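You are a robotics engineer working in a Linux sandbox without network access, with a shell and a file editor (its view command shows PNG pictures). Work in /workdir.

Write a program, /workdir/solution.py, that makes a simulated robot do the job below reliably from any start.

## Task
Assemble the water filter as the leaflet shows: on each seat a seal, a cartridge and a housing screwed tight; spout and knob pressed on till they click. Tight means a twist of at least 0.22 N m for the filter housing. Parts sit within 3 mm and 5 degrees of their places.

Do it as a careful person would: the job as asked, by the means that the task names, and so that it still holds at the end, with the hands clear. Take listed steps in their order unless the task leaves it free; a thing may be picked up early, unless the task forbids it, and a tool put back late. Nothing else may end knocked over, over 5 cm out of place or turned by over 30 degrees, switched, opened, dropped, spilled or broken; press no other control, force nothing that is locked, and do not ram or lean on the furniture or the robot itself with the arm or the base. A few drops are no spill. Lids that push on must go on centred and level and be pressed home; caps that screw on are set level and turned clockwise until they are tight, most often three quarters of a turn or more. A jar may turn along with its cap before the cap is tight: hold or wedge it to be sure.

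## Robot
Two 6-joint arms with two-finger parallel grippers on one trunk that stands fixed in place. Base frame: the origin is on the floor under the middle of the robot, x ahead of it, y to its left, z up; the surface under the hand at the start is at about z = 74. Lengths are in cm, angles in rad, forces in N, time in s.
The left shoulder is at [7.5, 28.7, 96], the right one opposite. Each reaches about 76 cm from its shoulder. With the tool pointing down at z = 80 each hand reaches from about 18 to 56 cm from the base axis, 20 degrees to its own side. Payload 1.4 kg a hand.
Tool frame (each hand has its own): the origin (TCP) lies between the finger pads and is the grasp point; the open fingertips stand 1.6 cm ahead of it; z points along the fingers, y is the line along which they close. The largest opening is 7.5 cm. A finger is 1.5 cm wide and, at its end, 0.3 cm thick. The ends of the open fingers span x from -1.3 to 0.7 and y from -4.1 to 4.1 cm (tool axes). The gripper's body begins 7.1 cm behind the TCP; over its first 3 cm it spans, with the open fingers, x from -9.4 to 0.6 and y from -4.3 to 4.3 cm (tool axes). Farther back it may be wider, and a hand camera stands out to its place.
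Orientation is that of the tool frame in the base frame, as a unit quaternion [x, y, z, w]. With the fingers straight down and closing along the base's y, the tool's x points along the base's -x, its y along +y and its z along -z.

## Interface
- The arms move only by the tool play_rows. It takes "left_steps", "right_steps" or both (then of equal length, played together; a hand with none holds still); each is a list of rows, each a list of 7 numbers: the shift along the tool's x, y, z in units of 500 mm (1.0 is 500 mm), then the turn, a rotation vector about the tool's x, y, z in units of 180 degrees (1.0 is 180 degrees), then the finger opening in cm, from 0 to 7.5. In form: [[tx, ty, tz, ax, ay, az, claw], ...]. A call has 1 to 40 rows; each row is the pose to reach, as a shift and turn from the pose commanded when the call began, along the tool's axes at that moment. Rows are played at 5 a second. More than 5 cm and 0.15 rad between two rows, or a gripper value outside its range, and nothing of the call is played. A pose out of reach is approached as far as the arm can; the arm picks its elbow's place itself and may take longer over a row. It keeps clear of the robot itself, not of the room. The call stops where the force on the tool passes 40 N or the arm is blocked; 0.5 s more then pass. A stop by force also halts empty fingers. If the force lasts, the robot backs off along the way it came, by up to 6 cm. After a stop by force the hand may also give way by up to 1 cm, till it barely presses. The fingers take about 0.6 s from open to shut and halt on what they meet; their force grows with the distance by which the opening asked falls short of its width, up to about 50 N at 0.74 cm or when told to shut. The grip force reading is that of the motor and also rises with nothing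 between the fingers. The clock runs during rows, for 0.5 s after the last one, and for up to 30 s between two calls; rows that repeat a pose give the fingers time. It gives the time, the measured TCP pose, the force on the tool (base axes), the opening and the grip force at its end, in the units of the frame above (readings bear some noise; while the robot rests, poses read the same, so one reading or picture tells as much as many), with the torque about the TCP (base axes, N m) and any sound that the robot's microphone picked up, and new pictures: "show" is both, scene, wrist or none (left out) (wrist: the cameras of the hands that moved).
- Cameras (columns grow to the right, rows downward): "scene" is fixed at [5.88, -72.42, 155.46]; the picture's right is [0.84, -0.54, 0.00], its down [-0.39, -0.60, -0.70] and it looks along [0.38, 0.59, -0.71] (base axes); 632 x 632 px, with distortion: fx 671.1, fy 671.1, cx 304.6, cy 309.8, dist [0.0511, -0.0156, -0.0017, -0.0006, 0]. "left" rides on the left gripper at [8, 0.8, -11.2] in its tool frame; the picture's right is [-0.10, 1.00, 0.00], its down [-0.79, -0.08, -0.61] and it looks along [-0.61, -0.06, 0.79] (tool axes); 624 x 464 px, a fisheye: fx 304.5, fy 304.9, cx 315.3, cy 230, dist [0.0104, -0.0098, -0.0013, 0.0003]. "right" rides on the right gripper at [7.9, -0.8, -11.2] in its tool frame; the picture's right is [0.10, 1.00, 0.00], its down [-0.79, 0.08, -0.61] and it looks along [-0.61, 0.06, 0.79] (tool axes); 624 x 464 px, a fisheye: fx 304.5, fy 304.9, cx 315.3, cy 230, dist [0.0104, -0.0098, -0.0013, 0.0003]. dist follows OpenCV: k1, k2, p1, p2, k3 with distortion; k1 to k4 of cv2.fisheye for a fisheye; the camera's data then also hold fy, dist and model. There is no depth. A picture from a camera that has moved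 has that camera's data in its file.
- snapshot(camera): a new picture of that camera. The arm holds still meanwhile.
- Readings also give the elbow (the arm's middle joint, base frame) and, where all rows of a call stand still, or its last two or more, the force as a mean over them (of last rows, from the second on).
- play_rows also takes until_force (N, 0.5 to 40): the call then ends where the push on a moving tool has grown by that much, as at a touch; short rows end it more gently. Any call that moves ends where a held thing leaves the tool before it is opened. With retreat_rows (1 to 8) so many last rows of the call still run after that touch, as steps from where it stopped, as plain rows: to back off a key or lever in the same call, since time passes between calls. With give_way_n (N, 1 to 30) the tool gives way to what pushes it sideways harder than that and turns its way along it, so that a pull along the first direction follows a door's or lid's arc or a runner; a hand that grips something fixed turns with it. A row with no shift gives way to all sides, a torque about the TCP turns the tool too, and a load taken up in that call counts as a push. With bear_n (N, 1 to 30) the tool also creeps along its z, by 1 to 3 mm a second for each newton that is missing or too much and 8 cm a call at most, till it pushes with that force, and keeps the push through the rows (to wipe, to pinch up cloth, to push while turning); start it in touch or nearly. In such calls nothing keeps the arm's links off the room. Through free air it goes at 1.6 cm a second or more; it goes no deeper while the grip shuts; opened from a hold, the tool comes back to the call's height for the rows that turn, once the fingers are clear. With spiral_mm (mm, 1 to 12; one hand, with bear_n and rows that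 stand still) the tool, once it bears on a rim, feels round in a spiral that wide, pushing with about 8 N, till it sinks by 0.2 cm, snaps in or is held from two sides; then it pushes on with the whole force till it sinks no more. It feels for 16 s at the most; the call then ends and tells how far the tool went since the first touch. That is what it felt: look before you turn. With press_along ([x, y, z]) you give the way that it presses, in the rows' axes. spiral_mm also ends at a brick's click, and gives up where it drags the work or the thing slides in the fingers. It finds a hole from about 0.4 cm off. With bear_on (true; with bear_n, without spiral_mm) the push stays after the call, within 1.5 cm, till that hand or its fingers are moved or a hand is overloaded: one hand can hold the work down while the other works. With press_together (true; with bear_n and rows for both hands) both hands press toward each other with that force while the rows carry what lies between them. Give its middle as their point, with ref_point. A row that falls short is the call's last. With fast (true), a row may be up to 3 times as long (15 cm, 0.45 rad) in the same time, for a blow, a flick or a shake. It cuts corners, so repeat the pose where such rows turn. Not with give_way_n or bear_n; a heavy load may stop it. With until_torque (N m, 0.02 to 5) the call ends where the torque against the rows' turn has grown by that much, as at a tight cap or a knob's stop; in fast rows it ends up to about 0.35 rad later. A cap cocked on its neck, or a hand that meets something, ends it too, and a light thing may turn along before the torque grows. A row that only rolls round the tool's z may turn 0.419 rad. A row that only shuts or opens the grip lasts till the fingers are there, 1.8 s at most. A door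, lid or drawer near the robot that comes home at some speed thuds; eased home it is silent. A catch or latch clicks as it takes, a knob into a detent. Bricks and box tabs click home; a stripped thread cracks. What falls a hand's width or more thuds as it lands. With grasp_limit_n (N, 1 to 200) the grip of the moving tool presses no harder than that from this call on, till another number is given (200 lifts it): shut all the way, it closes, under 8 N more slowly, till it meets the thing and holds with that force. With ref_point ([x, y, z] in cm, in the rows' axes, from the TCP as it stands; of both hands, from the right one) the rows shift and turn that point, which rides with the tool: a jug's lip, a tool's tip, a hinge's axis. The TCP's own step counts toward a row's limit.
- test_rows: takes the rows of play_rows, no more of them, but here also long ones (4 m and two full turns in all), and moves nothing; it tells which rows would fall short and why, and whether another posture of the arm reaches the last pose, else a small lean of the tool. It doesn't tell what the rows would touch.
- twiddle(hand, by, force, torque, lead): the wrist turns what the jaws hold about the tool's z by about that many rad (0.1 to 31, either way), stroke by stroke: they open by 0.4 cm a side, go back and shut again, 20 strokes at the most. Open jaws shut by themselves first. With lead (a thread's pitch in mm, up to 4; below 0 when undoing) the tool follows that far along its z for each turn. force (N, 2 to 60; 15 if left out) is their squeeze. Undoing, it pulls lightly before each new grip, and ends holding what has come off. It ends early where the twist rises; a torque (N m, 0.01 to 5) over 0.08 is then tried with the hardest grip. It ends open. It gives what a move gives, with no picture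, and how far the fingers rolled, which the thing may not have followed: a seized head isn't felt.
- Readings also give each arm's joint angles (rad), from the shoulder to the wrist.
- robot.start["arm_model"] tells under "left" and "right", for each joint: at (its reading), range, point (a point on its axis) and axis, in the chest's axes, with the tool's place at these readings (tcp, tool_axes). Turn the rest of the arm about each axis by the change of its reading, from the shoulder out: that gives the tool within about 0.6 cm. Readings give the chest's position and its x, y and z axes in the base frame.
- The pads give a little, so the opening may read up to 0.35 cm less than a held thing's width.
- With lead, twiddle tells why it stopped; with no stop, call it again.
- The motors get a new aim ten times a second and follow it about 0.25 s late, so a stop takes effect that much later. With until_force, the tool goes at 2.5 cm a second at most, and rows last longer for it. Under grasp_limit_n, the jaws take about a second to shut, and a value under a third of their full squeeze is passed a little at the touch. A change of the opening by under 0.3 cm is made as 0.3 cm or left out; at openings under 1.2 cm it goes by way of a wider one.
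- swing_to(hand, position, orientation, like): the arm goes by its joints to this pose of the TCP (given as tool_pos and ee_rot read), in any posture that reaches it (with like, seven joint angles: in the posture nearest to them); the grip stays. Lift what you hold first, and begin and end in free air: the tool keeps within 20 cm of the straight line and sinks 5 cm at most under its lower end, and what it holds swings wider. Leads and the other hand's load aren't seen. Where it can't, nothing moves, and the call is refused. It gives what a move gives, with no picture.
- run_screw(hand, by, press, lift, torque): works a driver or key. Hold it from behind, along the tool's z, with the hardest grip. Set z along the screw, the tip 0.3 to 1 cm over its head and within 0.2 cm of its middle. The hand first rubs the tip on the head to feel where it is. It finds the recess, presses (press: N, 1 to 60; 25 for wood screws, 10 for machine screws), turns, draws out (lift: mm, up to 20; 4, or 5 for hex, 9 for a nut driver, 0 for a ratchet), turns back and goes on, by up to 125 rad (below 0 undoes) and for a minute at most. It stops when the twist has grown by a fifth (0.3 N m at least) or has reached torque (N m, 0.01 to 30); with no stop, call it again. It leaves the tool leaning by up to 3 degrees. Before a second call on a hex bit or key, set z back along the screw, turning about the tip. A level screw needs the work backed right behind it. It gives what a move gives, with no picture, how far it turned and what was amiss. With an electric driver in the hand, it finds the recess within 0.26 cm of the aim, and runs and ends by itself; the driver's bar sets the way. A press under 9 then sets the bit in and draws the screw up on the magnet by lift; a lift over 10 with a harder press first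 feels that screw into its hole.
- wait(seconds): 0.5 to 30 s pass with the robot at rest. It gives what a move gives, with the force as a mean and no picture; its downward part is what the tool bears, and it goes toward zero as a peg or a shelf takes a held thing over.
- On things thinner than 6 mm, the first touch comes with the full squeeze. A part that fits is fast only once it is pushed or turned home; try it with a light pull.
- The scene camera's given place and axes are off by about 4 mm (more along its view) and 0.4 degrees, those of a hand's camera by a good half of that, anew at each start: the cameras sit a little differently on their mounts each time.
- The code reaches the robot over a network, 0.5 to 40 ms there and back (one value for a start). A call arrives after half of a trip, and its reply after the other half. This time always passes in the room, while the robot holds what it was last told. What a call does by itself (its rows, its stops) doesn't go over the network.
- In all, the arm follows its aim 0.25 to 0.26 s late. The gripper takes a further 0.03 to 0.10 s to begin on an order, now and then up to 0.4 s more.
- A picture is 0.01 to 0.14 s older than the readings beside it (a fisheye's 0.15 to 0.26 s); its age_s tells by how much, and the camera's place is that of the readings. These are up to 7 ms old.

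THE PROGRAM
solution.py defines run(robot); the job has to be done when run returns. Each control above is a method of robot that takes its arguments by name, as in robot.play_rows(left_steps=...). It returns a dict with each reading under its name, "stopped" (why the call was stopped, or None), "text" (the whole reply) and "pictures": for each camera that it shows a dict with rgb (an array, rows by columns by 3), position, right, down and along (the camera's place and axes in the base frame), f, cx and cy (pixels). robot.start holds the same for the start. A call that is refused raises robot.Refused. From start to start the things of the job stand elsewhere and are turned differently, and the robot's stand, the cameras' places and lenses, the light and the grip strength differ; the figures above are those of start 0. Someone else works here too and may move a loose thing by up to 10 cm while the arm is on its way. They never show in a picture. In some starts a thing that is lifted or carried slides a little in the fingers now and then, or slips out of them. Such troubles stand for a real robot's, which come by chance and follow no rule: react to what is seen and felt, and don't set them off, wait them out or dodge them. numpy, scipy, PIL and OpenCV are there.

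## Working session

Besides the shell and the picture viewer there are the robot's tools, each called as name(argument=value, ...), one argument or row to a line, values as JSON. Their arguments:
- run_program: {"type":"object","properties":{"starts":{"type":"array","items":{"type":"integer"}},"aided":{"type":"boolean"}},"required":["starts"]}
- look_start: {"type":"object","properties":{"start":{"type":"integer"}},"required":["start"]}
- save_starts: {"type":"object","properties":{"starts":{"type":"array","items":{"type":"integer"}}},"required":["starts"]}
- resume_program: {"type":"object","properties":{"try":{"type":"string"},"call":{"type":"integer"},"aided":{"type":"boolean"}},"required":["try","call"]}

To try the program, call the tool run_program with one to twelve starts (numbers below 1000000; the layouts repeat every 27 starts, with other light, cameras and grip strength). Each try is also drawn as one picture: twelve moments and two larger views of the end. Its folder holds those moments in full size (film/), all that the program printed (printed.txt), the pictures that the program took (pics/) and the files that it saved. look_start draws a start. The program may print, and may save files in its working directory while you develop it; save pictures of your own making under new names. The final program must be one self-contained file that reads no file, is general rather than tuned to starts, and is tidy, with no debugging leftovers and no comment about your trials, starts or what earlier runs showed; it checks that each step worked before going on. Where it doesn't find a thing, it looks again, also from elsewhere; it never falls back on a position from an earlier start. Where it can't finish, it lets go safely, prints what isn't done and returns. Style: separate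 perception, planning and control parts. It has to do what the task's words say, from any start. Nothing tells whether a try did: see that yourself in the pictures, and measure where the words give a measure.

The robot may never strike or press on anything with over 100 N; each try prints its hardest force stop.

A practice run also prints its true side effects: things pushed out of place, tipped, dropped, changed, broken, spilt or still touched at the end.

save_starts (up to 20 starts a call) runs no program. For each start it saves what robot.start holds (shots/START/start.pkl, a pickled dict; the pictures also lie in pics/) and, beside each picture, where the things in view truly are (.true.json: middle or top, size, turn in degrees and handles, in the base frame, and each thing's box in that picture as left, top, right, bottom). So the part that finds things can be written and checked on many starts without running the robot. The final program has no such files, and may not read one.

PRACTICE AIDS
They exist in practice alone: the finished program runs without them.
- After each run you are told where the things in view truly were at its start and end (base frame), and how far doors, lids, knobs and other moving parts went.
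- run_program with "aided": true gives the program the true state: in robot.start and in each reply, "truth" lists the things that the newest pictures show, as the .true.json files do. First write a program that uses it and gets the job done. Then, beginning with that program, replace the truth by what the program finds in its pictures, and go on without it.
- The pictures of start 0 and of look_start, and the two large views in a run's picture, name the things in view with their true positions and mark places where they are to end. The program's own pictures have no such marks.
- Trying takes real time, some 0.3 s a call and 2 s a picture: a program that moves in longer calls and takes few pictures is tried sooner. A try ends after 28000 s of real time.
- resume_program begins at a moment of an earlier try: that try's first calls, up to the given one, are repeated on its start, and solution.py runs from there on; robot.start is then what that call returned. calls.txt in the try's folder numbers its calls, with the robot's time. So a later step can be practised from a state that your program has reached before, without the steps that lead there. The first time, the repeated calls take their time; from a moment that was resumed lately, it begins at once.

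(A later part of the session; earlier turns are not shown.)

```bash
cd /workdir; cat src/h_control* src/f_paths*
```

```text
# ======================================================================================
# Control: the motions of one arm
# ======================================================================================

class Arm:
    """Moves an arm by its joint angles. Poses are true ones, as far as the arm's model knows them."""

    SHAKE = 2.2 * DEAD_BAND * [1, 1, -1, 1, 1, 1]

    def __init__(self, robot, side):
        self.robot, self.side, self.reading = robot, side, robot.start
        self.model = ArmModel(robot.start, side)
        self.aim, self.opening = self.joints, WIDEST
        self.load, self.grip = None, None       # the thing in the hand, and its pose in the tool's frame
        self.held_width, self.open_width = None, None
        self.clicks = 0

    @property
    def joints(self):
        return self.model.motor_state(self.reading)

    @property
    def tool(self):
        return self.model.tool(self.joints)

    @property
    def command(self):
        return self.model.tool(self.aim)

    @property
    def holds(self):
        return abs(self.reading[self.side + "_opening"] - self.held_width) < 0.3

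    @property
    def twist(self):
        """The torque about the upright with which the work resists a clockwise turn (N m)."""
        return self.reading[self.side + "_ft_torque"][2]

    @property
    def load_balls(self):
        if self.load is None:
            return NO_LOAD
        return np.c_[apply(self.grip, self.load.kind.balls[:, :3]), self.load.kind.balls[:, 3]]

    @property
    def grasp(self):
        return grasps([(inv(self.grip), self.held_width, self.open_width, 0.0)])

    def play(self, path, opening=None, may_stop=False, show="none", **options):
        """Plays a list of postures and tells why that ended early, if it may and did."""
        self.opening = self.opening if opening is None else float(opening)
        for first in range(0, len(path), 40):
            part = np.array(path[first:first + 40])
            moves = inv(self.model.nominal.tool(self.aim)) @ self.model.nominal.tool(part)
            rows = np.c_[moves[:, :3, 3] / 50, rotvec(moves[:, :3, :3]) / np.pi, np.full(len(part), self.opening)]
            try:
                self.reading = self.robot.play_rows(**{self.side + "_steps": rows.tolist()}, **options,
                                                    show=show if first + 40 >= len(path) else "none")
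            except self.robot.Refused as refusal:
                raise Mishap(f"a move was refused: {refusal}") from None
            self.clicks += any(sound in str(self.reading.get("heard")) for sound in ("snap", "click"))
            stop = self.reading["stopped"] or ("out of reach" if "out of reach" in self.reading["text"] else None)
            self.aim = self.joints if stop else part[-1]
            if stop and not may_stop:
                raise Mishap(f"the {self.side} arm stopped: {stop}")
            if stop:
                return stop
        return None

    def line(self, *tools, step=2.0):
        """The postures that lead straight from pose to pose."""
        poses = []
        for a, b in itertools.pairwise((self.command,) + tools):
            distance, angle = gap(a, b)
            poses += list(between(a, b, int(max(distance / step, angle / 0.1)) + 1))
        path, margin = self.model.solve(np.array(poses))
        if margin.min() < min(self.model.solve(self.command)[1], 0) - 0.02:
            raise Mishap(f"a pose is beyond the {self.side} arm's reach")
        return list(path)

    def shaken(self, path):
        """A path followed by a fading shake, which frees the joints from their friction."""
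        end = path[-1] if path else self.aim
        return path + [end + self.SHAKE * (1 - i / 6) * (-1) ** i for i in range(6)] + [end, end]

    def settle(self, path, **options):
        """Comes to rest in free air, exactly at the end of a path."""
        self.play(self.shaken(path), **options)
        self.aim = self.joints

    def reach(self, *tools, step=1.2, **options):
        """Goes straight through poses and makes sure that nothing kept the hand from the last."""
        self.play(self.shaken(self.line(*tools, step=step)), **options)
        if gap(self.tool, tools[-1])[0] > 0.9:
            raise Mishap(f"something is in the way of the {self.side} hand")
        self.aim = self.joints

    def slide(self, *tools, step=0.4):
        """Goes through poses in light touch with something; a tremble keeps the joints from sticking."""
        path = self.line(*tools, step=step)
        self.play([q + 0.6 * self.SHAKE * (-1) ** i for i, q in enumerate(path)] + path[-1:] * 2)

    def shut(self, width, squeeze):
        """Grips something of a known width."""
        self.held_width, self.open_width = width, self.opening
        self.play([self.aim] * 2, 0, grasp_limit_n=squeeze)
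        if not self.holds:
            raise Mishap(f"the {self.side} hand missed its grip")

    def release(self):
        """Takes the strain off what is gripped and opens the fingers."""
        if abs(self.joints - self.aim).max() > 1.5 * DEG:
            self.play(paced(self.model, [self.aim, self.joints]), may_stop=True)
        self.play([self.aim] * 2, self.open_width, may_stop=True)
        self.load = None

    def withdraw(self, tool):
        """Goes straight to a pose to get clear, as far as the arm's reach allows."""
        path, margin = self.model.solve(between(self.command, tool, int(gap(self.command, tool)[0] / 1.5) + 2))
        path = list(path[:max(np.cumprod(margin > -0.02).sum(), 1)])
        self.play(path + path[-1:], may_stop=True)

    def press(self, force, point):
        """Builds up a force on a point and takes it back at once."""
        q, model = self.joints, self.model
        lever = model.nominal.tool(q)[:3, 3] + point - model.tool(q)[:3, 3]
        push = model.nominal.jacobian(q, lever)[:3].T @ force / STIFFNESS
        ramp = paced(model, [self.aim, q + push], 1.8, 0.06)
        if len(ramp) > 19:
            ramp = paced(model, [self.aim, q + push], 3.5, 0.12)
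        self.play(ramp + ramp[::-1] + [q], may_stop=True)


# ======================================================================================
# Control: travelling and looking
# ======================================================================================

class Rig:
    """The two arms and the cameras. One arm works at a time, while the other waits at its side."""

    def __init__(self, robot):
        self.robot, self.world = robot, World()
        self.arms = {side: Arm(robot, side) for side in SIDES}
        self.models = {side: arm.model for side, arm in self.arms.items()}
        self.eyes = Eyes(robot.start, self.models)

    @property
    def busy(self):
        """The arm that moved last."""
        return max(self.arms.values(), key=lambda arm: arm.reading["time"])

    def mate(self, arm):
        return next(other for other in self.arms.values() if other is not arm)

    def obstacles(self, arm):
        mate = self.mate(arm)
        return self.world.solids(arm.load) + arm_solids(mate.model, mate.joints)

    def route(self, arm, tool):
        goal, margin = arm.model.solve(tool)
        if margin < -0.02:
            raise Mishap(f"a pose is beyond the {arm.side} arm's reach")
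        opening = arm.held_width if arm.load else arm.opening
        return paced(arm.model, plan_transit(arm.model, arm.aim, goal, opening, arm.load_balls, self.obstacles(arm)))

    def park(self, arm):
        if gap(arm.tool, parking(arm.side))[0] > 3:
            arm.play(self.route(arm, parking(arm.side)))

    def travel(self, arm, tool, opening=None):
        """Takes a hand to a pose, sets its fingers there and gives its camera's view."""
        self.park(self.mate(arm))
        path = self.route(arm, tool)
        if opening is not None and opening != arm.opening:
            arm.play(path)
            path = []
        arm.settle(path, opening=opening, show="wrist")
        return self.look(arm)

    def look(self, arm):
        """The view in an arm's latest picture. A part in the hand is measured in it, and masked."""
        view = self.eyes.view(arm.side, arm.reading["pictures"][arm.side], arm.reading)
        if arm.load:
            if not arm.holds:
                raise Mishap(f"the {arm.load.kind.name} has slipped from the hand")
            arm.grip = fit_held(self.world, view, arm.load, arm.grip)
            arm.load.pose = view.tool @ arm.grip
            view.cover([solid.surface(0.15) for solid in arm.load.solids])
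        return view

    def views(self, arm, target, subject=None, like=None, opening=None, distance=12.0):
        """Views of a point from up to three places, with the arm near the tool pose `like`."""
        self.park(self.mate(arm))
        posture = arm.aim if like is None else arm.model.solve(like)[0]
        screens = [solid for thing in self.world.all(LOOSE, FITTED) if thing not in (subject, self.world.base)
                   for solid in thing.solids]
        eyes = []
        for _ in range(3):
            price, tool = plan_view(arm.model, target, distance, posture, self.obstacles(arm), screens,
                                    arm.load_balls, eyes)
            if not np.isfinite(price):
                raise Mishap(f"the {arm.side} hand finds no place to look from")
            view = self.travel(arm, tool, opening)
            eyes.append(view.eye)
            yield view

    def tour(self, shift=(0, 0, 0)):
        """Views of the whole table from both hands and, last, from the scene camera."""
        views = []
        for arm in self.arms.values():
            views += [self.travel(arm, tool, WIDEST) for tool in survey_poses(arm.model, shift)]
        self.park(self.busy)
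        picture = self.robot.snapshot(camera="scene")["pictures"]["scene"]
        return views + [self.eyes.view("scene", picture, self.busy.reading)]

    def survey(self):
        """Finds the filter base, calibrates the arms on it and charts the table."""
        start = self.robot.start
        views = [self.eyes.view(side, start["pictures"][side], start) for side in SIDES]
        for shift in SURVEY_SHIFTS:
            *more, scene = self.tour(shift)
            views += more
            if sight := first_sight(self.models, views, scene):
                break
        else:
            raise Mishap("the filter base was not found")
        self.world.place_base(calibrate(list(self.models.values()), *sight))
        aim_scene(scene, self.world.base.pose)
        for view in views:
            view.camera = self.models[view.side].camera(view.joints)
        chart = chart_of(self.world, views + [scene])
        complete(self.world, chart)
        map_table(self.world, chart)

    def search(self, kind):
        """Looks for things of a kind round where they were last, then over the whole table."""
        world, known = self.world, len(self.world.all(LOOSE, kind=kind))
        for thing in world.all(LOST, kind=kind):
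            arm = self.arms[SIDES[int(thing.centre[1] < 0)]]
            for view in itertools.islice(self.views(arm, thing.centre, distance=20), 2):
                review(world, view)
                if len(world.all(LOOSE, kind=kind)) > known:
                    return
        for shift in SURVEY_SHIFTS[::-1]:
            views = self.tour(shift)
            aim_scene(views[-1], world.base.pose, world.blockers(world.base))
            complete(world, chart_of(world, views))
            if len(world.all(LOOSE, kind=kind)) > known:
                return


# ======================================================================================
# Planning: where to look from, how to get there and how to turn a part on its site
# ======================================================================================

VIEW_TURNS = (ROUND[:, None, None] @ ry(-np.radians([0, 15, 30, 45, 58]))[:, None] @ DOWN
              @ rz(np.radians([0, -45, 45, -90, 90]))).reshape(-1, 3, 3)
EXITS = box_corners((0, 5), (0, 4, 9, 15, 24), (0, 8, 18))      # back along the fingers, up, in toward the shoulder
CRUISE = TABLE + 11.5     # no loose thing is as tall as this, seen or not
STROKE_STEP = 5 * DEG
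HOOK_DEPTH = 0.33         # so far a seal's far side hangs below the top of its neck
# The fingertips' way at a seal that hangs on its neck: distances from the axis and heights over the deck.
PUSH_IN = ((4.7, 4), (4.7, 0.3), (2.7, 0.3), (3.3, 0.5), (3.3, 4))
DRAW_DOWN = ((2.1, 5), (2.1, 2.7), (2.1, 1.7), (2.1, 1.45), (2.8, 1.25), (2.55, 0.5), (2.7, 4))
SURVEY = (((24, 12, 110), 5, 34), ((39, 16, 102), -8, 30), ((42, 44, 104), -62, 38), ((22, 38, 110), -12, 44))
SURVEY_SHIFTS = ((0, 0, 0), (-2, -5, 3))


def viewpoint(eye, bearing, dip):
    """The pose of a hand's camera that looks down by an angle; its pictures are upside down."""
    return pose(rz(bearing) @ ry(dip) @ np.array([Y, Z, X]).T, eye)


def survey_poses(model, shift):
    """Tool poses from which a hand's camera sees the table; SURVEY lists the left one's eye, bearing and dip."""
    hand = HANDS[model.side]
    return [viewpoint(np.add(eye, shift) * [1, hand, 1], hand * bearing * DEG, dip * DEG) @ inv(model.mount)
            for eye, bearing, dip in SURVEY]


def parking(side):
    return pose(DOWN, [25, 45 * HANDS[side], 98])


def plan_view(model, target, distance, like, solids, screens, load=NO_LOAD, unlike=()):
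    """The price and the tool's pose for a clear look at a point: near one posture, and away from earlier eyes."""
    tools = np.concatenate([backed(pose(VIEW_TURNS, target), distance * k) for k in (1, 1.4)])
    prices = reach_price(model, tools[:, None])
    tools, prices = tools[np.isfinite(prices)], prices[np.isfinite(prices)]
    if not len(tools):
        return np.inf, None
    q, eyes = model.solve(tools)[0], (tools @ model.mount)[:, :3, 3]
    points, radii, _ = arm_balls(model, q, WIDEST, load)
    room = clearance(points, radii, solids, 3).min(1)
    low = np.maximum(CRUISE - (points[..., 2] - radii).min(1), 0)
    marks = target + 2 * np.vstack([spokes(4), Z])
    rays = marks[:, None] + np.linspace(0.1, 0.8, 12)[:, None] * (eyes[:, None, None] - marks[:, None])
    screened = (clearance(rays, 0, screens, 0.1).min(-1) < 0).mean(-1)
    sight = eyes - target
    prices += (np.where(room > 1, 3 - room, np.inf) + 0.3 * low + 4 * screened + 0.05 * norm(sight)
               + 5 * np.maximum(0.62 - unit(sight)[:, 2], 0) + 0.6 * norm(q - like))
    for eye in unlike:
        prices += 5 * np.maximum(1 - angle_between(sight, eye - target) / (45 * DEG), 0)
    return prices.min(), tools[prices.argmin()]


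def sweep_prices(model, starts, ends, opening, load, solids):
    """For straight moves of the joints: the price of each, and the least room on it."""
    q = starts[:, None] + np.linspace(0, 1, 15)[:, None] * (ends - starts)[:, None]
    points, radii, _ = arm_balls(model, q, opening, load)
    room = clearance(points, radii, solids, 3)
    steps = np.diff(points, axis=1)
    crowded = 30 * (1 - np.minimum(room[:, 1:], room[:, :-1]) / 3) ** 2
    low = 3 * np.clip((CRUISE - (points[:, 1:, :, 2] + points[:, :-1, :, 2]) / 2 + radii) / 3, 0, 1)
    prices = norm(steps).mean(-1) + (norm(steps) * crowded).max(-1) + (norm(steps[..., :2]) * low).max(-1)
    return prices.sum(1), room.min((1, 2))


def exits(model, q):
    """Postures that lead up and out of the clutter round a posture."""
    tool = model.tool(q)
    inward = unit((model.true.origin - tool[:3, 3]) * [1, 1, 0])
    postures, margin = model.solve(shifted(tool, EXITS[1:] @ [-tool[:3, 2], Z, inward]))
    raised = q - np.outer([0, 0.2, 0.45], np.eye(6)[1])
    return np.vstack([raised, postures[margin > 0.05]])


def plan_transit(model, start, goal, opening, load, solids):
    """Postures that lead from one posture to another, above and round all that is known."""
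    sweep = partial(sweep_prices, model, opening=opening, load=load, solids=solids)
    ways = [exits(model, end) for end in (start, goal)]
    (out, out_room), (into, in_room) = [sweep(np.tile(way[0], (len(way), 1)), way) for way in ways]
    if in_room[0] < -0.5:
        raise Mishap("there is no room for the hand")
    places = [model.tool(way)[:, :3, 3] for way in ways]
    bounds = out[:, None] + into + 0.8 * norm(places[0][:, None] - places[1])
    order = np.argsort(bounds, None)
    best, least = None, np.inf
    for batch in np.array_split(order, 1 + len(order) // 30):
        i, j = np.unravel_index(batch, bounds.shape)
        if bounds[i[0], j[0]] > least:
            break
        prices, room = sweep(ways[0][i], ways[1][j])
        room = np.min([room, out_room[i], in_room[j]], 0)
        prices = np.where(room > min(0.4, out_room[0], in_room[0]) - 0.4, prices + out[i] + into[j], np.inf)
        if prices.min() < least:
            best, least = (i[prices.argmin()], j[prices.argmin()]), prices.min()
    if best is None:
        raise Mishap("there is no free way for the arm")
    return [start] + [ways[k][i] for k, i in enumerate(best) if i] + [goal]


def paced(model, postures, step=4.0, turn=0.135):
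    """Rows that lead through postures, slowing down at each."""
    rows = []
    for a, b in itertools.pairwise(postures):
        fine = np.linspace(0, 1, 41)
        tools = model.nominal.tool(a + fine[:, None] * (b - a))
        moves = inv(tools[:-1]) @ tools[1:]
        effort = np.maximum(norm(moves[:, :3, 3]) / step, norm(rotvec(moves[:, :3, :3])) / turn)
        effort = np.r_[0, np.cumsum(np.maximum(effort, abs(b - a).max() / 40 / 0.2) + 1e-6)]
        pace = np.r_[0.5, np.ones(int(effort[-1])), 0.5]
        rows += list(a + np.interp(np.cumsum(pace) / pace.sum() * effort[-1], effort, fine)[:, None] * (b - a))
    return rows


def aligned(tool, grip, goal):
    """The pose near a tool's pose that puts the held part's axis and origin on those of a goal."""
    held = tool @ grip
    tool = turned(tool, turn_onto(held[:3, 2], goal[:3, 2]), held[:3, 3])
    return shifted(tool, goal[:3, 3] - held[:3, 3])


def hooking(tool, grip, neck_top, pull, height):
    """The tool's pose with a seal's far side hanging over a neck, pulled toward the fingers by some way.

    The fingertips stay at a height over the neck. The seal tilts no more than it must, or it would jam.
    """
    held = tool @ grip
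    out = tool[:3, 1] * np.sign(tool[:3, 1] @ (tool[:3, 3] - held[:3, 3]))
    out, up = unit(out * [1, 1, 0]), neck_top[:3, 2]
    below = max(-apply(inv(grip), box_corners((-0.65, 0.65), (0,), (1.6,)))[:, 2].min(), 0)
    slope = (below + HOOK_DEPTH) / (2 * SEAL_INNER)
    centre = neck_top[:3, 3] + pull * out + (height + below - slope * SEAL_INNER) * up
    return aligned(tool, grip, pose(turn_onto(Z, unit(up - slope * out)), centre))


@dataclass
class Stroke:
    """One turn of a part on its site, from gripping it to letting go."""
    price: float
    side: str
    angle: float
    tools: np.ndarray
    width: float
    opening: float


def plan_stroke(model, thing, angle, solids):
    """A stroke that turns a part about its axis by as much of an angle as the arm can, or None."""
    grasps, way = thing.kind.turning, np.copysign(STROKE_STEP, angle)
    tools = thing.pose @ pose(rz(np.arange(72) * way))[:, None] @ grasps.poses
    prices = work_prices(model, tools, grasps.opening, grasps.price, solids, lambda T: T[:, None])
    ends = prices + work_prices(model, tools, grasps.opening, np.where(np.isfinite(prices), 0, np.inf), solids,
                                lambda T: np.stack([backed(T, STANDOFF / 2), backed(T)], 1))
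    starts = ends.copy()
    if thing.kind is SPOUT:
        starts[np.cos(np.arange(72) * way) < -0.1] = np.inf
    wanted = min(int(np.ceil(abs(angle) / STROKE_STEP)), 44)
    best, worst = None, prices
    for steps in range(wanted + 1):
        worst = np.maximum(worst, np.roll(prices, -steps, 0))
        total = worst + (starts + np.roll(ends, -steps, 0)) / 4 + 4 * np.log((wanted + 0.2) / (steps + 0.2))
        i, g = np.unravel_index(total.argmin(), total.shape)
        if total[i, g] < (best.price if best else np.inf) and (steps or not wanted):
            size = min(abs(angle), steps * STROKE_STEP)
            turns = i * way + np.linspace(0, np.sign(angle) * size, int(np.ceil(size / 0.125)) + 1)
            best = Stroke(total[i, g], model.side, size, thing.pose @ pose(rz(turns)) @ grasps.poses[g],
                          grasps.width[g], grasps.opening[g])
    return best


def swivel(world, thing):
    """The turn that points a part along the filter base, by way of the side that is away from the robot."""
    return 0.0 if thing.kind.round else heading(world.base.pose[:3, 0]) - heading(thing.pose[:3, 0])


def plan_touch(model, seat, side, stations, solids):
    """The price and the poses that lead the shut fingertips through stations on one side of a seat."""
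    turns = rz(heading(side)) @ ROUND[:, None] @ ry(-np.radians([0, 10, 20, 30, 38, 45, 52])) @ DOWN
    turns = turns.reshape(-1, 3, 3)
    tips = seat + (abs(side @ turns) @ [0.65, 0.4, 0])[:, None] * side + 0.65 * abs(turns[:, 2, :1]) * Z
    tools, shifts = backed(pose(turns, tips), 1.6), np.array(stations) @ [side, Z]
    prices = 2 * (1 - abs(side @ turns)[:, 1]) - turns[:, 2, 0]
    prices = work_prices(model, tools, 0, prices, solids, lambda T: shifted(T[:, None], shifts[[-2, 0, 1, -1]]), 0.1)
    return prices.min(), shifted(tools[prices.argmin()], shifts)
```

```bash
cd /workdir; cat src/c1_parts* src/c2_kinds*
```

```text
# ======================================================================================
# Models of the parts. A part's frame has its origin in the face that is set down on the
# filter base, and z up. The base's frame has x toward the tap end.
# ======================================================================================

TABLE = 74.0
BASE_LEVEL, DECK, NECK_TOP, PEG_TOP = TABLE + 0.5, 3.1, 4.5, 6.1
NECK_RADIUS, PEG_RADIUS, HOUSING_HOME = 2.31, 0.59, 3.6
SEATS = (-11.5, -2.7, 6.1)
KNOB_STEM, SPOUT_STUB = np.array([13.5, -3.03, 4.85]), np.array([13.5, 2.26, 5.6])
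SEAL_INNER, SEAL_OUTER, SEAL_HEIGHT = 2.39, 2.87, 0.52
BEND, HOLDER_PEG = np.array([3.0, 0, 12.6]), np.array([-3.0, 0, 3])
SEEN, WOOD, FOREIGN, TIMBER, RED, ORANGE, BLUE, BLACK, PALE, GREY = 2 ** np.arange(10, dtype=np.uint16)

# For each sort of edge: a mix of red, green and blue that is higher inside, whether its sign is
# to be trusted, the least slope that counts and how far off (pixels) it may be found.
EDGES = {
    "deck": (0, 0, 1, True, 12, 1), "foot": (-0.4, 0, 1, True, 4, 1), "dot": (0, 0, -1, True, 8, 1),
    "shade": (-0.3, -0.5, -0.2, True, 2, 1), "any": (0.3, 0.5, 0.2, False, 3, 1), "brass": (1, 1, -2, True, 12, 1),
    "red": (1, -1.8, 0, True, 8, 1.5), "blue": (-1, 0, 1, True, 7, 1), "orange": (1, 0, -2, True, 9, 1),
    "black": (-0.6, -0.4, 0, True, 5, 1), "white": (0, 0.3, 0.7, False, 4, 1), "clear": (-0.55, 0, 1, True, 2, 2),
    "collar": (-1, 0, 1, True, 5, 3.5), "chrome": (-0.5, 0.5, 0.5, False, 4, 1.3),
    "timber": (0.4, 0.6, 0, True, 4, 1), "finger": (-0.6, -0.3, -0.1, True, 5, 1),
}


@dataclass
class Outline:
    """Points on the outline of a thing, the outline's direction there and the way out of the thing."""
    points: np.ndarray
    tangents: np.ndarray
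    outward: np.ndarray
    sorts: np.ndarray

    def __getitem__(self, keep):
        return Outline(self.points[keep], self.tangents[keep], self.outward[keep], self.sorts[keep])

    def moved(self, T):
        return Outline(apply(T, self.points), self.tangents @ T[:3, :3].T, self.outward @ T[:3, :3].T, self.sorts)

    @cached_property
    def table(self):
        return np.array([EDGES[sort] for sort in self.sorts], np.float32).reshape(-1, 6)

    def facing(self, eye):
        return self[dot(eye - self.points, self.outward) > 0]


def edge(sort, points, tangents, outward):
    points, tangents, outward = np.broadcast_arrays(points, tangents, outward)
    return Outline(points, tangents, outward, np.full(len(points), sort))


def joined(outlines):
    return Outline(*[np.concatenate([getattr(o, name) for o in outlines])
                     for name in ("points", "tangents", "outward", "sorts")])


def segment(sort, a, b, count, outward):
    t = 0.1 + 0.8 * (np.arange(count)[:, None] + 0.5) / count
    return edge(sort, a + t * (b - a), unit(b - a), outward)


def spokes(count):
    return rz(np.arange(count) * 2 * np.pi / count) @ X


def circle(sort, centre, radius, count):
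    out = spokes(count)
    return edge(sort, centre + radius * out, np.cross(Z, out), out)


def swept(sort, eye, spine, out, width, low, high, fillet, inner=False):
    """Outline of a rounded section, `width` deep, that is swept along a level curve."""
    tangents = np.cross(Z, out)
    normal = unit(np.cross(tangents, spine + (low + high) / 2 * Z - eye))
    normal *= np.where((dot(normal, out) > 0) != inner, 1, -1)[:, None]
    points = spine - (width - fillet if inner else fillet) * out + fillet * normal
    points[:, 2] += np.where(normal[:, 2] > 0, high - fillet, low + fillet)
    return edge(sort, points, tangents, normal)


def rims(sort, eye, radius, low, high, fillet, count, wall=None):
    """Outline of the ends of a cylinder or, with a wall, of the hole in it."""
    out = spokes(count)
    return swept(sort, eye, radius * out, out, wall, low, high, fillet, wall is not None)


def flanks(sort, eye, centre, radius, low, high, count):
    """The two straight sides of an upright cylinder."""
    way = (eye - centre)[:2]
    spread = np.arccos(min(radius / norm(way), 1))
    out = rz(np.arctan2(way[1], way[0]) + np.repeat([spread, -spread], count)) @ X
    heights = np.tile(np.linspace(low, high, count), 2)[:, None]
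    return edge(sort, centre * [1, 1, 0] + radius * out + heights * Z, Z, out)


def deck_border():
    """Points round the base's body, and the way out at each."""
    points, outs = [], []
    for quarter in range(4):
        a, b, count = (16.5, 5.5, 18) if quarter % 2 == 0 else (5.5, 16.5, 58)
        along = ((np.arange(count) + 0.5) / count * 2 - 1)[:, None] * (b - 1.87)
        corner = rz((np.arange(6) + 0.5) * np.pi / 12) @ X
        R = rz(quarter * np.pi / 2).T
        points += [(a * X + along * Y) @ R, (1.87 * corner + [a - 1.87, b - 1.87, 0]) @ R]
        outs += [np.tile(X, (count, 1)) @ R, corner @ R]
    return np.vstack(points), np.vstack(outs)


DECK_BORDER = deck_border()


def base_body_outline(eye):
    border, out = DECK_BORDER
    near = dot(eye - border, out) > 0
    return joined([swept("deck", eye, border, out, 0, 0, DECK, 0.3)[~near],
                   edge("foot", border, np.cross(Z, out), out - Z)[near]]
                  + [circle("dot", np.array([x, -4.2, DECK]), 0.7, 14) for x in SEATS])


def deck_outline(eye):
    border, out = DECK_BORDER
    return edge("deck", border - 0.1 * out + (DECK - 0.1) * Z, np.cross(Z, out), out)


def base_outline(eye):
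    pieces = [base_body_outline(eye), flanks("brass", eye, KNOB_STEM, 0.37, 4.0, 4.6, 4)]
    for x in SEATS:
        pieces += [circle("shade", x * X + DECK * Z, NECK_RADIUS, 30).facing(eye),
                   flanks("any", eye, x * X, PEG_RADIUS, NECK_TOP + 0.3, PEG_TOP - 0.4, 4)]
    return joined(pieces)


def seal_outline(eye):
    return joined([rims("red", eye, SEAL_OUTER, 0, SEAL_HEIGHT, 0.07, 48),
                   rims("red", eye, SEAL_OUTER, 0, SEAL_HEIGHT, 0.07, 40, SEAL_OUTER - SEAL_INNER)])


def cartridge_outline(colour, eye):
    glare = 0.035 if colour == "white" else 0.015
    return joined([rims(colour, eye, 1.9 + glare, 0.3 * (colour == "orange"), 7.5, 0.3, 40),
                   flanks(colour, eye, 0 * X, 1.84 + glare, 0.8, 6.4, 14)])


def knob_outline(eye):
    return joined([rims("blue", eye, 1.37, 0, 1.9, 0.12, 40), flanks("blue", eye, 0 * X, 1.37, 0.3, 1.6, 6)])


def housing_outline(eye):
    out = spokes(40)
    near = dot(eye - 2.8 * out, out) > 0
    mouth = edge("blue", 2.81 * out, np.cross(Z, out), -Z)
    sort, radius = ("collar", 2.6) if eye[2] > 2.5 else ("blue", 2.81)
    shoulder = edge(sort, radius * out + 1.6 * Z, np.cross(Z, out), Z)
    dome = rims("clear", eye, 2.59, 1.6, 9.7, 0.55, 24)
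    return joined([mouth[near | (eye[2] < 0)], shoulder[near], flanks("blue", eye, 0 * X, 2.83, 0.2, 1.4, 5),
                   flanks("clear", eye, 0 * X, 2.6, 2.8, 8.8, 10), dome[dome.points[:, 2] > 5]])


def spout_spine():
    """Points along the middle of the spout's tube, and its direction at each."""
    turn = ry(np.linspace(0, np.pi, 17))
    points = [np.linspace(4.4, 12, 14)[:, None] * Z, BEND - 3 * turn @ X, [[6, 0, 12], [6, 0, 11.5]]]
    return np.vstack(points), np.vstack([np.tile(Z, (14, 1)), turn @ Z, [-Z, -Z]])


SPOUT_SPINE = spout_spine()


def spout_outline(eye):
    spine, way = SPOUT_SPINE
    side = unit(np.cross(way, spine - eye))
    flange = rims("chrome", eye, 1.27, 0, 0.5, 0.05, 24)
    return joined([edge("chrome", spine + 0.38 * s * side, way, s * side) for s in (1, -1)]
                  + [flanks("chrome", eye, 0 * X, 1.03, 1.0, 2.6, 6), flange[flange.points[:, 2] < 0.25]])


def board_outline(length, width, eye):
    corners = np.array([[1, 1], [-1, 1], [-1, -1], [1, -1], [1, 1]]) @ [X * length / 2, Y * width / 2] + Z
    return joined([segment("timber", a, b, int(norm(b - a) * 1.3), np.cross(unit(b - a), Z))
                   for a, b in itertools.pairwise(corners)])


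def holder_outline(eye):
    return joined([board_outline(12, 7, eye), flanks("shade", eye, HOLDER_PEG, 0.5, 1.2, 2.2, 12)])


def finger_outline(hand, eye):
    """The wide open fingers and their rack, in the tool's frame; `hand` is 1 for left, -1 for right."""
    rim = np.array([[-4.1, 3.94, -2.24], [-0.75, 3.79, 1.66], [0.51, 3.81, 1.71], [0.53, 4.08, 1.76],
                    [0.52, 4.58, -0.99], [0.51, 6.04, -4.45], [0.96, 5.92, -5.58]])
    rack = np.array([[0.65, 0.6, -6.34], [0.64, 3, -6.33], [0.6, 0.24, -6.5], [0.01, 0.25, -7.11]]) * [1, hand, 1]
    pieces = [segment("finger", *rack[:2], 10, Z), segment("finger", *rack[2:], 4, -hand * Y)]
    for mirror in ([1, 1, 1], [1, -1, 1]):
        pieces += [segment("finger", a * mirror, b * mirror, count, out * mirror)
                   for a, b, count, out in zip(rim, rim[1:], (16, 4, 3, 10, 12, 5), (-Y, -Y, Z, Y, Y, Y))]
    return joined(pieces)


@dataclass
class Solid:
    """An upright box with rounded upright edges, or only its wall. A cylinder is one, too."""
    frame: np.ndarray
    half: np.ndarray
    corner: float = 0.0
    wall: float = 0.0

    def moved(self, T):
        return Solid(T @ self.frame, self.half, self.corner, self.wall)

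    def grown(self, margin):
        return Solid(self.frame, self.half + margin, self.corner + margin, self.wall and self.wall + 2 * margin)

    def distance(self, points):
        p = abs((points - self.frame[:3, 3]) @ self.frame[:3, :3]) - self.half
        x, y, z = p[..., 0] + self.corner, p[..., 1] + self.corner, p[..., 2]
        side = np.hypot(np.maximum(x, 0), np.maximum(y, 0)) + np.minimum(np.maximum(x, y), 0) - self.corner
        if self.wall:
            side = abs(side + self.wall / 2) - self.wall / 2
        return np.hypot(np.maximum(side, 0), np.maximum(z, 0)) + np.minimum(np.maximum(side, z), 0)

    def surface(self, margin):
        """Points round the solid, a margin outside it."""
        out = spokes(12) @ rz(np.pi / 12)
        ring = np.sign(out) * (self.half - self.corner) + (self.corner + margin) * out
        ring = np.vstack([ring + t * (np.roll(ring, 1, 0) - ring) for t in (0, 1 / 3, 2 / 3)])
        heights = np.linspace(-1, 1, 2 + int(self.half[2] / 3)) * (self.half[2] + margin)
        return apply(self.frame, (ring + heights[:, None, None] * Z).reshape(-1, 3))


def box(x, y, z, corner=0.0):
    spans = np.array([x, y, z], float)
    return Solid(pose(p=spans.mean(1)), np.ptp(spans, axis=1) / 2, corner)


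def cylinder(radius, low, high, centre=0 * X, wall=0.0):
    middle = [centre[0], centre[1], (low + high) / 2]
    return Solid(pose(p=middle), np.array([radius, radius, (high - low) / 2]), radius, wall)


def rod(radius, a, b):
    return cylinder(radius, 0, norm(b - a)).moved(pose(turn_onto(Z, unit(b - a)), a))


def balls(radius, points):
    points = np.asarray(points, float).reshape(-1, 3)
    return np.c_[points, np.full(len(points), radius)]


def column(radius, low, high):
    """Balls that fill a cylinder."""
    size = min(radius / 2, (high - low) / 2)
    heights = np.linspace(low + size, high - size, 1 + int((high - low) / size / 2))
    return balls(size, (radius - size) * spokes(8) + heights[:, None, None] * Z)


@dataclass
class Grasps:
    """Ways to hold a part: the tool's pose in the part's frame, the openings and a price for each."""
    poses: np.ndarray
    width: np.ndarray
    opening: np.ndarray
    price: np.ndarray

    def __add__(self, other):
        return Grasps(*map(np.concatenate, zip(vars(self).values(), vars(other).values())))


def grasps(rows):
    return Grasps(*map(np.array, zip(*rows)))


def across(height, lean, depth, turn=0):
    """The tool's pose when it leans by an angle and its fingertips reach past a point on the axis."""
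    return pose(rz(turn * DEG) @ ry(-lean * DEG) @ DOWN, height * Z) @ pose(p=(depth - 1.6) * Z)


def pinch(lean, below, ahead):
    """The tool's pose across a wall that runs along x; the lower corner of the fingertips lies below and ahead."""
    corner = [ahead * np.sign(lean), 0, -below]
    return pose(ry(-lean * DEG) @ DOWN, corner) @ pose(p=[-0.65 * np.sign(lean), 0, -1.6])


def stretched(heights, depths, width, opening):
    """Many shallow grasps of a round part, in fine steps."""
    return grasps((across(height, lean, depth, turn), width, opening, max(depths) - depth) for height in heights
                  for depth in depths for lean in np.arange(-135, 136, 5) for turn in (0, 5, 10))


LEANS = (-135, -120, -105, -90, -75, -60, -45, -30, -15, 0, 10, 20, 30, 38, 45, 52, 60, 68, 75, 82, 90, 105, 120, 135)


@dataclass(eq=False)
class Kind:
    """All that is known of a sort of thing."""
    name: str
    outline: object           # gives the outline as seen from an eye
    solids: list
    paints: list              # colours, each with the solids that show it
    rests: tuple = (pose(),)  # its poses at rest on a level surface at height 0
    balls: np.ndarray = None
    grasps: Grasps = None
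    squeeze: float = 30.0
    round: bool = False       # a turn about its z changes nothing
    floors: tuple = (0,)      # heights above the table at which it may rest
    sure: float = 0.5         # the share of its outline that must be found
    turning: Grasps = None    # ways to turn or press it on its site
    far: Grasps = None        # ways to take it at the end of the arms' reach

    @cached_property
    def centre(self):
        points = np.vstack([solid.surface(0) for solid in self.solids])
        return (points.min(0) + points.max(0)) / 2


def lying(radius):
    return pose(ry(np.pi / 2), radius * Z)


def cartridge(name, colour):
    body = [cylinder(1.9, 0, 7.5)]
    return Kind(name + " cartridge", partial(cartridge_outline, name), body, [(colour, body)],
                (pose(), lying(1.9)), column(1.9, 0, 7.5),
                grasps((across(height, lean, 1.2), 3.7, 5.8, 0.2 * (height < 6) + abs(lean) / 150)
                       for height in (6, 4.5) for lean in LEANS), round=True,
                far=stretched((6.7,), (0.6, 1.1), 3.7, 5.4))


def seal():
    ring = [cylinder(SEAL_OUTER, 0, SEAL_HEIGHT, wall=SEAL_OUTER - SEAL_INNER)]
    return Kind("seal", seal_outline, ring, [(RED, ring)], (pose(),), balls(0.3, 2.63 * spokes(16) + 0.25 * Z),
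                grasps((shifted(pinch(lean, below, 0.6 * ((lean / 45) ** 2 - 1)), 2.68 * side * Y), 0.47, 1.3,
                        abs(lean - 10) / 100 + 1.5 * (below < 0))
                       for lean in (-10, 10, 20, 30, 38, 45, 52, 58) for side in (1, -1) for below in (0.35, -0.08)),
                squeeze=12, round=True, floors=(1.6, 0, 4.2))


def housing():
    collar, body = cylinder(2.85, 0, 1.6), cylinder(2.7, 1.6, 9.9)
    return Kind("housing", housing_outline, [collar, body], [(BLUE, [collar]), (GREY, [body])],
                (lying(2.8), pose()), column(2.85, 0, 10),
                grasps((across(height, lean, 1.3), 5.54, opening, abs(height - 7) / 15 + (opening < 7) / 2)
                       for height in (7.8, 6.3, 4.5) for lean in LEANS for opening in (7.4, 6.4)), round=True,
                turning=grasps((across(height, lean, 1.3), 5.54, opening, 7.4 - opening + (height < 7.5) / 4)
                               for height in (7.6, 6.8) for lean in (0, 10, 20, 30, 38, 45, 52, 60)
                               for opening in (7.4, 6.8)),
                far=stretched((1.6, 4, 6.5, 8.8), (0.5, 1), 5.6, 6.7))


def knob():
    body = [cylinder(1.38, 0, 1.9)]
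    return Kind("knob", knob_outline, body, [(BLUE, body)], (pose(), lying(1.38)), column(1.38, 0, 1.9),
                grasps((across(1.25, lean, 0.45), 2.68, 4.6, abs(lean - 10) / 100) for lean in LEANS),
                round=True, floors=(0, 3.6),
                turning=grasps((across(1.25, lean, 0.45), 2.68, 4.6, lean / 40) for lean in (0, 10, 20, 30, 38, 45, 52)),
                far=stretched((1.3,), (0.15, 0.4), 2.68, 4.2))


def spout():
    spine, way = SPOUT_SPINE
    tube = [rod(0.45, a, b) for a, b in itertools.pairwise(spine[[0, 14, 18, 22, 26, 30, 32]])]
    socket = [cylinder(1.45, 0, 0.5), cylinder(1.25, 0, 3.2), cylinder(0.8, 3.2, 4.4)]
    places = [pose(np.c_[along * way[i], np.cross(face * Y, along * way[i]), face * Y], spine[i])
              for i in (2, 4, 9, 16, 19, 22, 25, 28, 31) for along in (1, -1) for face in (1, -1)]
    return Kind("spout", spout_outline, socket + tube, [(GREY, socket[:2]), (GREY, tube)],
                tuple(pose(ry(93.5 * DEG) @ rz(side * np.pi / 2), 1.4 * Z) for side in (1, -1)),
                np.vstack([balls(1.3, np.array([[1.2], [2.6]]) * Z), balls(0.55, spine[::2])]),
                grasps((place @ pinch(lean, below, 0.3), 0.78, 2.4, (below < 0.5) / 2 + (norm(place[:3, 3] - 6 * Z) / 8) ** 2)
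                       for place in places for lean in (-28, -22, -15, 0, 15, 28, 38, 45, 52) for below in (0.8, 0.35)),
                squeeze=200, floors=(0, 1), sure=0.3,
                turning=grasps((across(height, lean, 1.0), 0.78, 3.0, (lean - 62) / 30 + (height > 6) / 3)
                               for height in (5.3, 6.3) for lean in (63, 68, 75)),
                far=grasps((place @ pose(rx(roll * DEG)) @ pinch(lean, 0.45, 0.3), 0.78, 2.4,
                            abs(roll) / 30 + (norm(place[:3, 3] - 6 * Z) / 8) ** 2)
                           for place in places for lean in range(-30, 56, 5) for roll in range(-27, 28, 9)))


def filter_base():
    body = box((-16.5, 16.5), (-5.5, 5.5), (-0.5, DECK), 1.87)
    fittings = [rod(0.8, np.array([-18.5, 0, 1.5]), 1.5 * Z - 16 * X), cylinder(0.4, DECK, KNOB_STEM[2], KNOB_STEM),
                cylinder(0.5, DECK, SPOUT_STUB[2], SPOUT_STUB)]
    seats = [cylinder(radius, DECK, top, x * X) for x in SEATS
             for radius, top in ((NECK_RADIUS, NECK_TOP), (PEG_RADIUS, PEG_TOP))]
    return Kind("filter base", base_outline, [body] + fittings + seats, [(PALE, [body])], (pose(p=0.5 * Z),))


def board(name, outline, length, fittings):
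    plate = box((-length / 2, length / 2), (-3.5, 3.5), (0, 1))
    return Kind(name, outline, [plate] + fittings, [(TIMBER, [plate])], sure=0.55)


SEAL, HOUSING, KNOB, SPOUT, BASE = seal(), housing(), knob(), spout(), filter_base()
CARTRIDGES = (cartridge("white", PALE), cartridge("black", BLACK), cartridge("orange", ORANGE))
SEAL_REST = board("seal rest", partial(board_outline, 25, 7), 25,
                  [box((-12.5, 12.5), sorted((0.95 * side, 1.48 * side)), (0, 1.6)) for side in (1, -1)])
HOLDER = board("spout holder", holder_outline, 12, [cylinder(0.55, 0, HOLDER_PEG[2], HOLDER_PEG)])
INVENTORY = {HOUSING: 3, **dict.fromkeys(CARTRIDGES, 1), KNOB: 1, SEAL: 3, SPOUT: 1, SEAL_REST: 1, HOLDER: 1}
SITES = ([(f"seal on seat {n + 1}", SEAL, x * X, NECK_TOP, DECK) for n, x in enumerate(SEATS)]
         + [(kind.name, kind, x * X, PEG_TOP, 4.6) for kind, x in zip(CARTRIDGES, SEATS)]
         + [(f"housing on seat {n + 1}", HOUSING, x * X, 12.1, 4.3) for n, x in enumerate(SEATS)]
         + [("knob", KNOB, KNOB_STEM, KNOB_STEM[2], 3.85), ("spout", SPOUT, SPOUT_STUB, SPOUT_STUB[2], 3.85)])
FURNITURE = [box((-100, 200), (-200, 200), (0, TABLE)), box((-50, 16.5), (-45, 45), (0, 88.5)), cylinder(8, 88, 170),
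             cylinder(6, 88, 100, [6, 29]), cylinder(6, 88, 100, [6, -29])]

LOOSE, LOST, HELD, FITTED = "loose", "lost", "held", "fitted"


@dataclass(eq=False)
class Thing:
    kind: Kind
    pose: np.ndarray          # if it is lost, where it was last
    state: str = LOOSE

    @property
    def centre(self):
        return apply(self.pose, self.kind.centre)

    @property
    def solids(self):
        return [solid.moved(self.pose) for solid in self.kind.solids]


@dataclass(eq=False)
class Site:
    """A place on the filter base, with the heights of a part's underside as it goes on."""
    name: str
    kind: Kind
    spot: np.ndarray
    entry: float              # here it meets what it goes over
    rest: float               # this far it sinks without force
    thing: Thing = None

    def pose(self, base, height):
        return base @ pose(p=[self.spot[0], self.spot[1], height])


class World:
    """What is known of the table and of the things on it."""

    def __init__(self):
        self.base, self.things = None, []
        self.walls = list(FURNITURE)
        self.table = np.zeros((0, 3))     # points well inside the table's edges

    def all(self, *states, kind=None):
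        return [thing for thing in self.things if thing.state in states and kind in (None, thing.kind)]

    def lacks(self, kind):
        return len(self.all(LOOSE, HELD, FITTED, kind=kind)) < INVENTORY[kind]

    def add(self, thing):
        """Enters a thing that has been found, in place of the nearest lost one of its kind."""
        lost = self.all(LOST, kind=thing.kind)
        if lost:
            self.things.remove(min(lost, key=lambda other: norm(other.centre - thing.centre)))
        self.things.append(thing)

    def solids(self, *without):
        """The obstacles. A lost thing counts as one until it has been found elsewhere."""
        things = [thing for thing in self.all(LOOSE, LOST, FITTED) if thing not in without]
        return self.walls + [solid for thing in things for solid in thing.solids]

    def coming(self, kind):
        """The solids that may stand on the seats by the time that a part of a kind is needed."""
        shapes = [] if kind is SEAL else kind.solids if kind in CARTRIDGES else HOUSING.solids
        return [solid.moved(self.base.pose @ pose(p=[x, 0, NECK_TOP])) for x in SEATS for solid in shapes]

    def blockers(self, thing):
        """The solids that may hide a part of a thing."""
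        return [solid.grown(0.25 * (thing is self.base)) for other in self.all(LOOSE, FITTED)
                if other is not thing and norm(other.centre - thing.centre) < 32
                and (other.kind is not SEAL or thing is self.base) for solid in other.solids]

    def place_base(self, base):
        if self.base is None:
            self.base = Thing(BASE, base, FITTED)
            self.things.append(self.base)
        move = base @ inv(self.base.pose)
        for thing in self.all(FITTED):
            thing.pose = move @ thing.pose


def clearance(points, radii, solids, limit=3.0):
    """How far each ball stays from the nearest solid, up to a limit."""
    flat = points.reshape(-1, 3)
    radii = np.broadcast_to(radii, points.shape[:-1]).ravel()
    least = np.full(len(flat), float(limit))
    low, high = (flat.T - radii - limit).copy(), (flat.T + radii + limit).copy()
    lowest, highest = low.min(1, initial=np.inf), high.max(1, initial=-np.inf)
    for solid in solids:
        extent, middle = abs(solid.frame[:3, :3]) @ solid.half, solid.frame[:3, 3]
        if (lowest < middle + extent).all() and (highest > middle - extent).all():
            near = np.flatnonzero(((low < (middle + extent)[:, None]) & (high > (middle - extent)[:, None])).all(0))
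            least[near] = np.minimum(least[near], solid.distance(flat[near]) - radii[near])
    return least.reshape(points.shape[:-1])


def arm_solids(model, q):
    """A generous hull of a whole arm."""
    frames = model.frames(q)
    joints = [frames[0][:3, 3] - 7 * Z, frames[1][:3, 3], frames[2][:3, 3], apply(frames[2], [6, 0, 6]),
              frames[3][:3, 3], apply(frames[-1], [-4.4, 0, -14])]
    hand = [box((-10, 1.5), (-6.5, 6.5), (-17, -5)), box((-5, 1), (-5.5, 5.5), (-5, 2)), box((0, 11), (-2, 2), (-14, -9))]
    return ([rod(5, a - 3 * unit(b - a), b + 3 * unit(b - a)) for a, b in itertools.pairwise(joints)]
            + [solid.moved(frames[-1]) for solid in hand])
```

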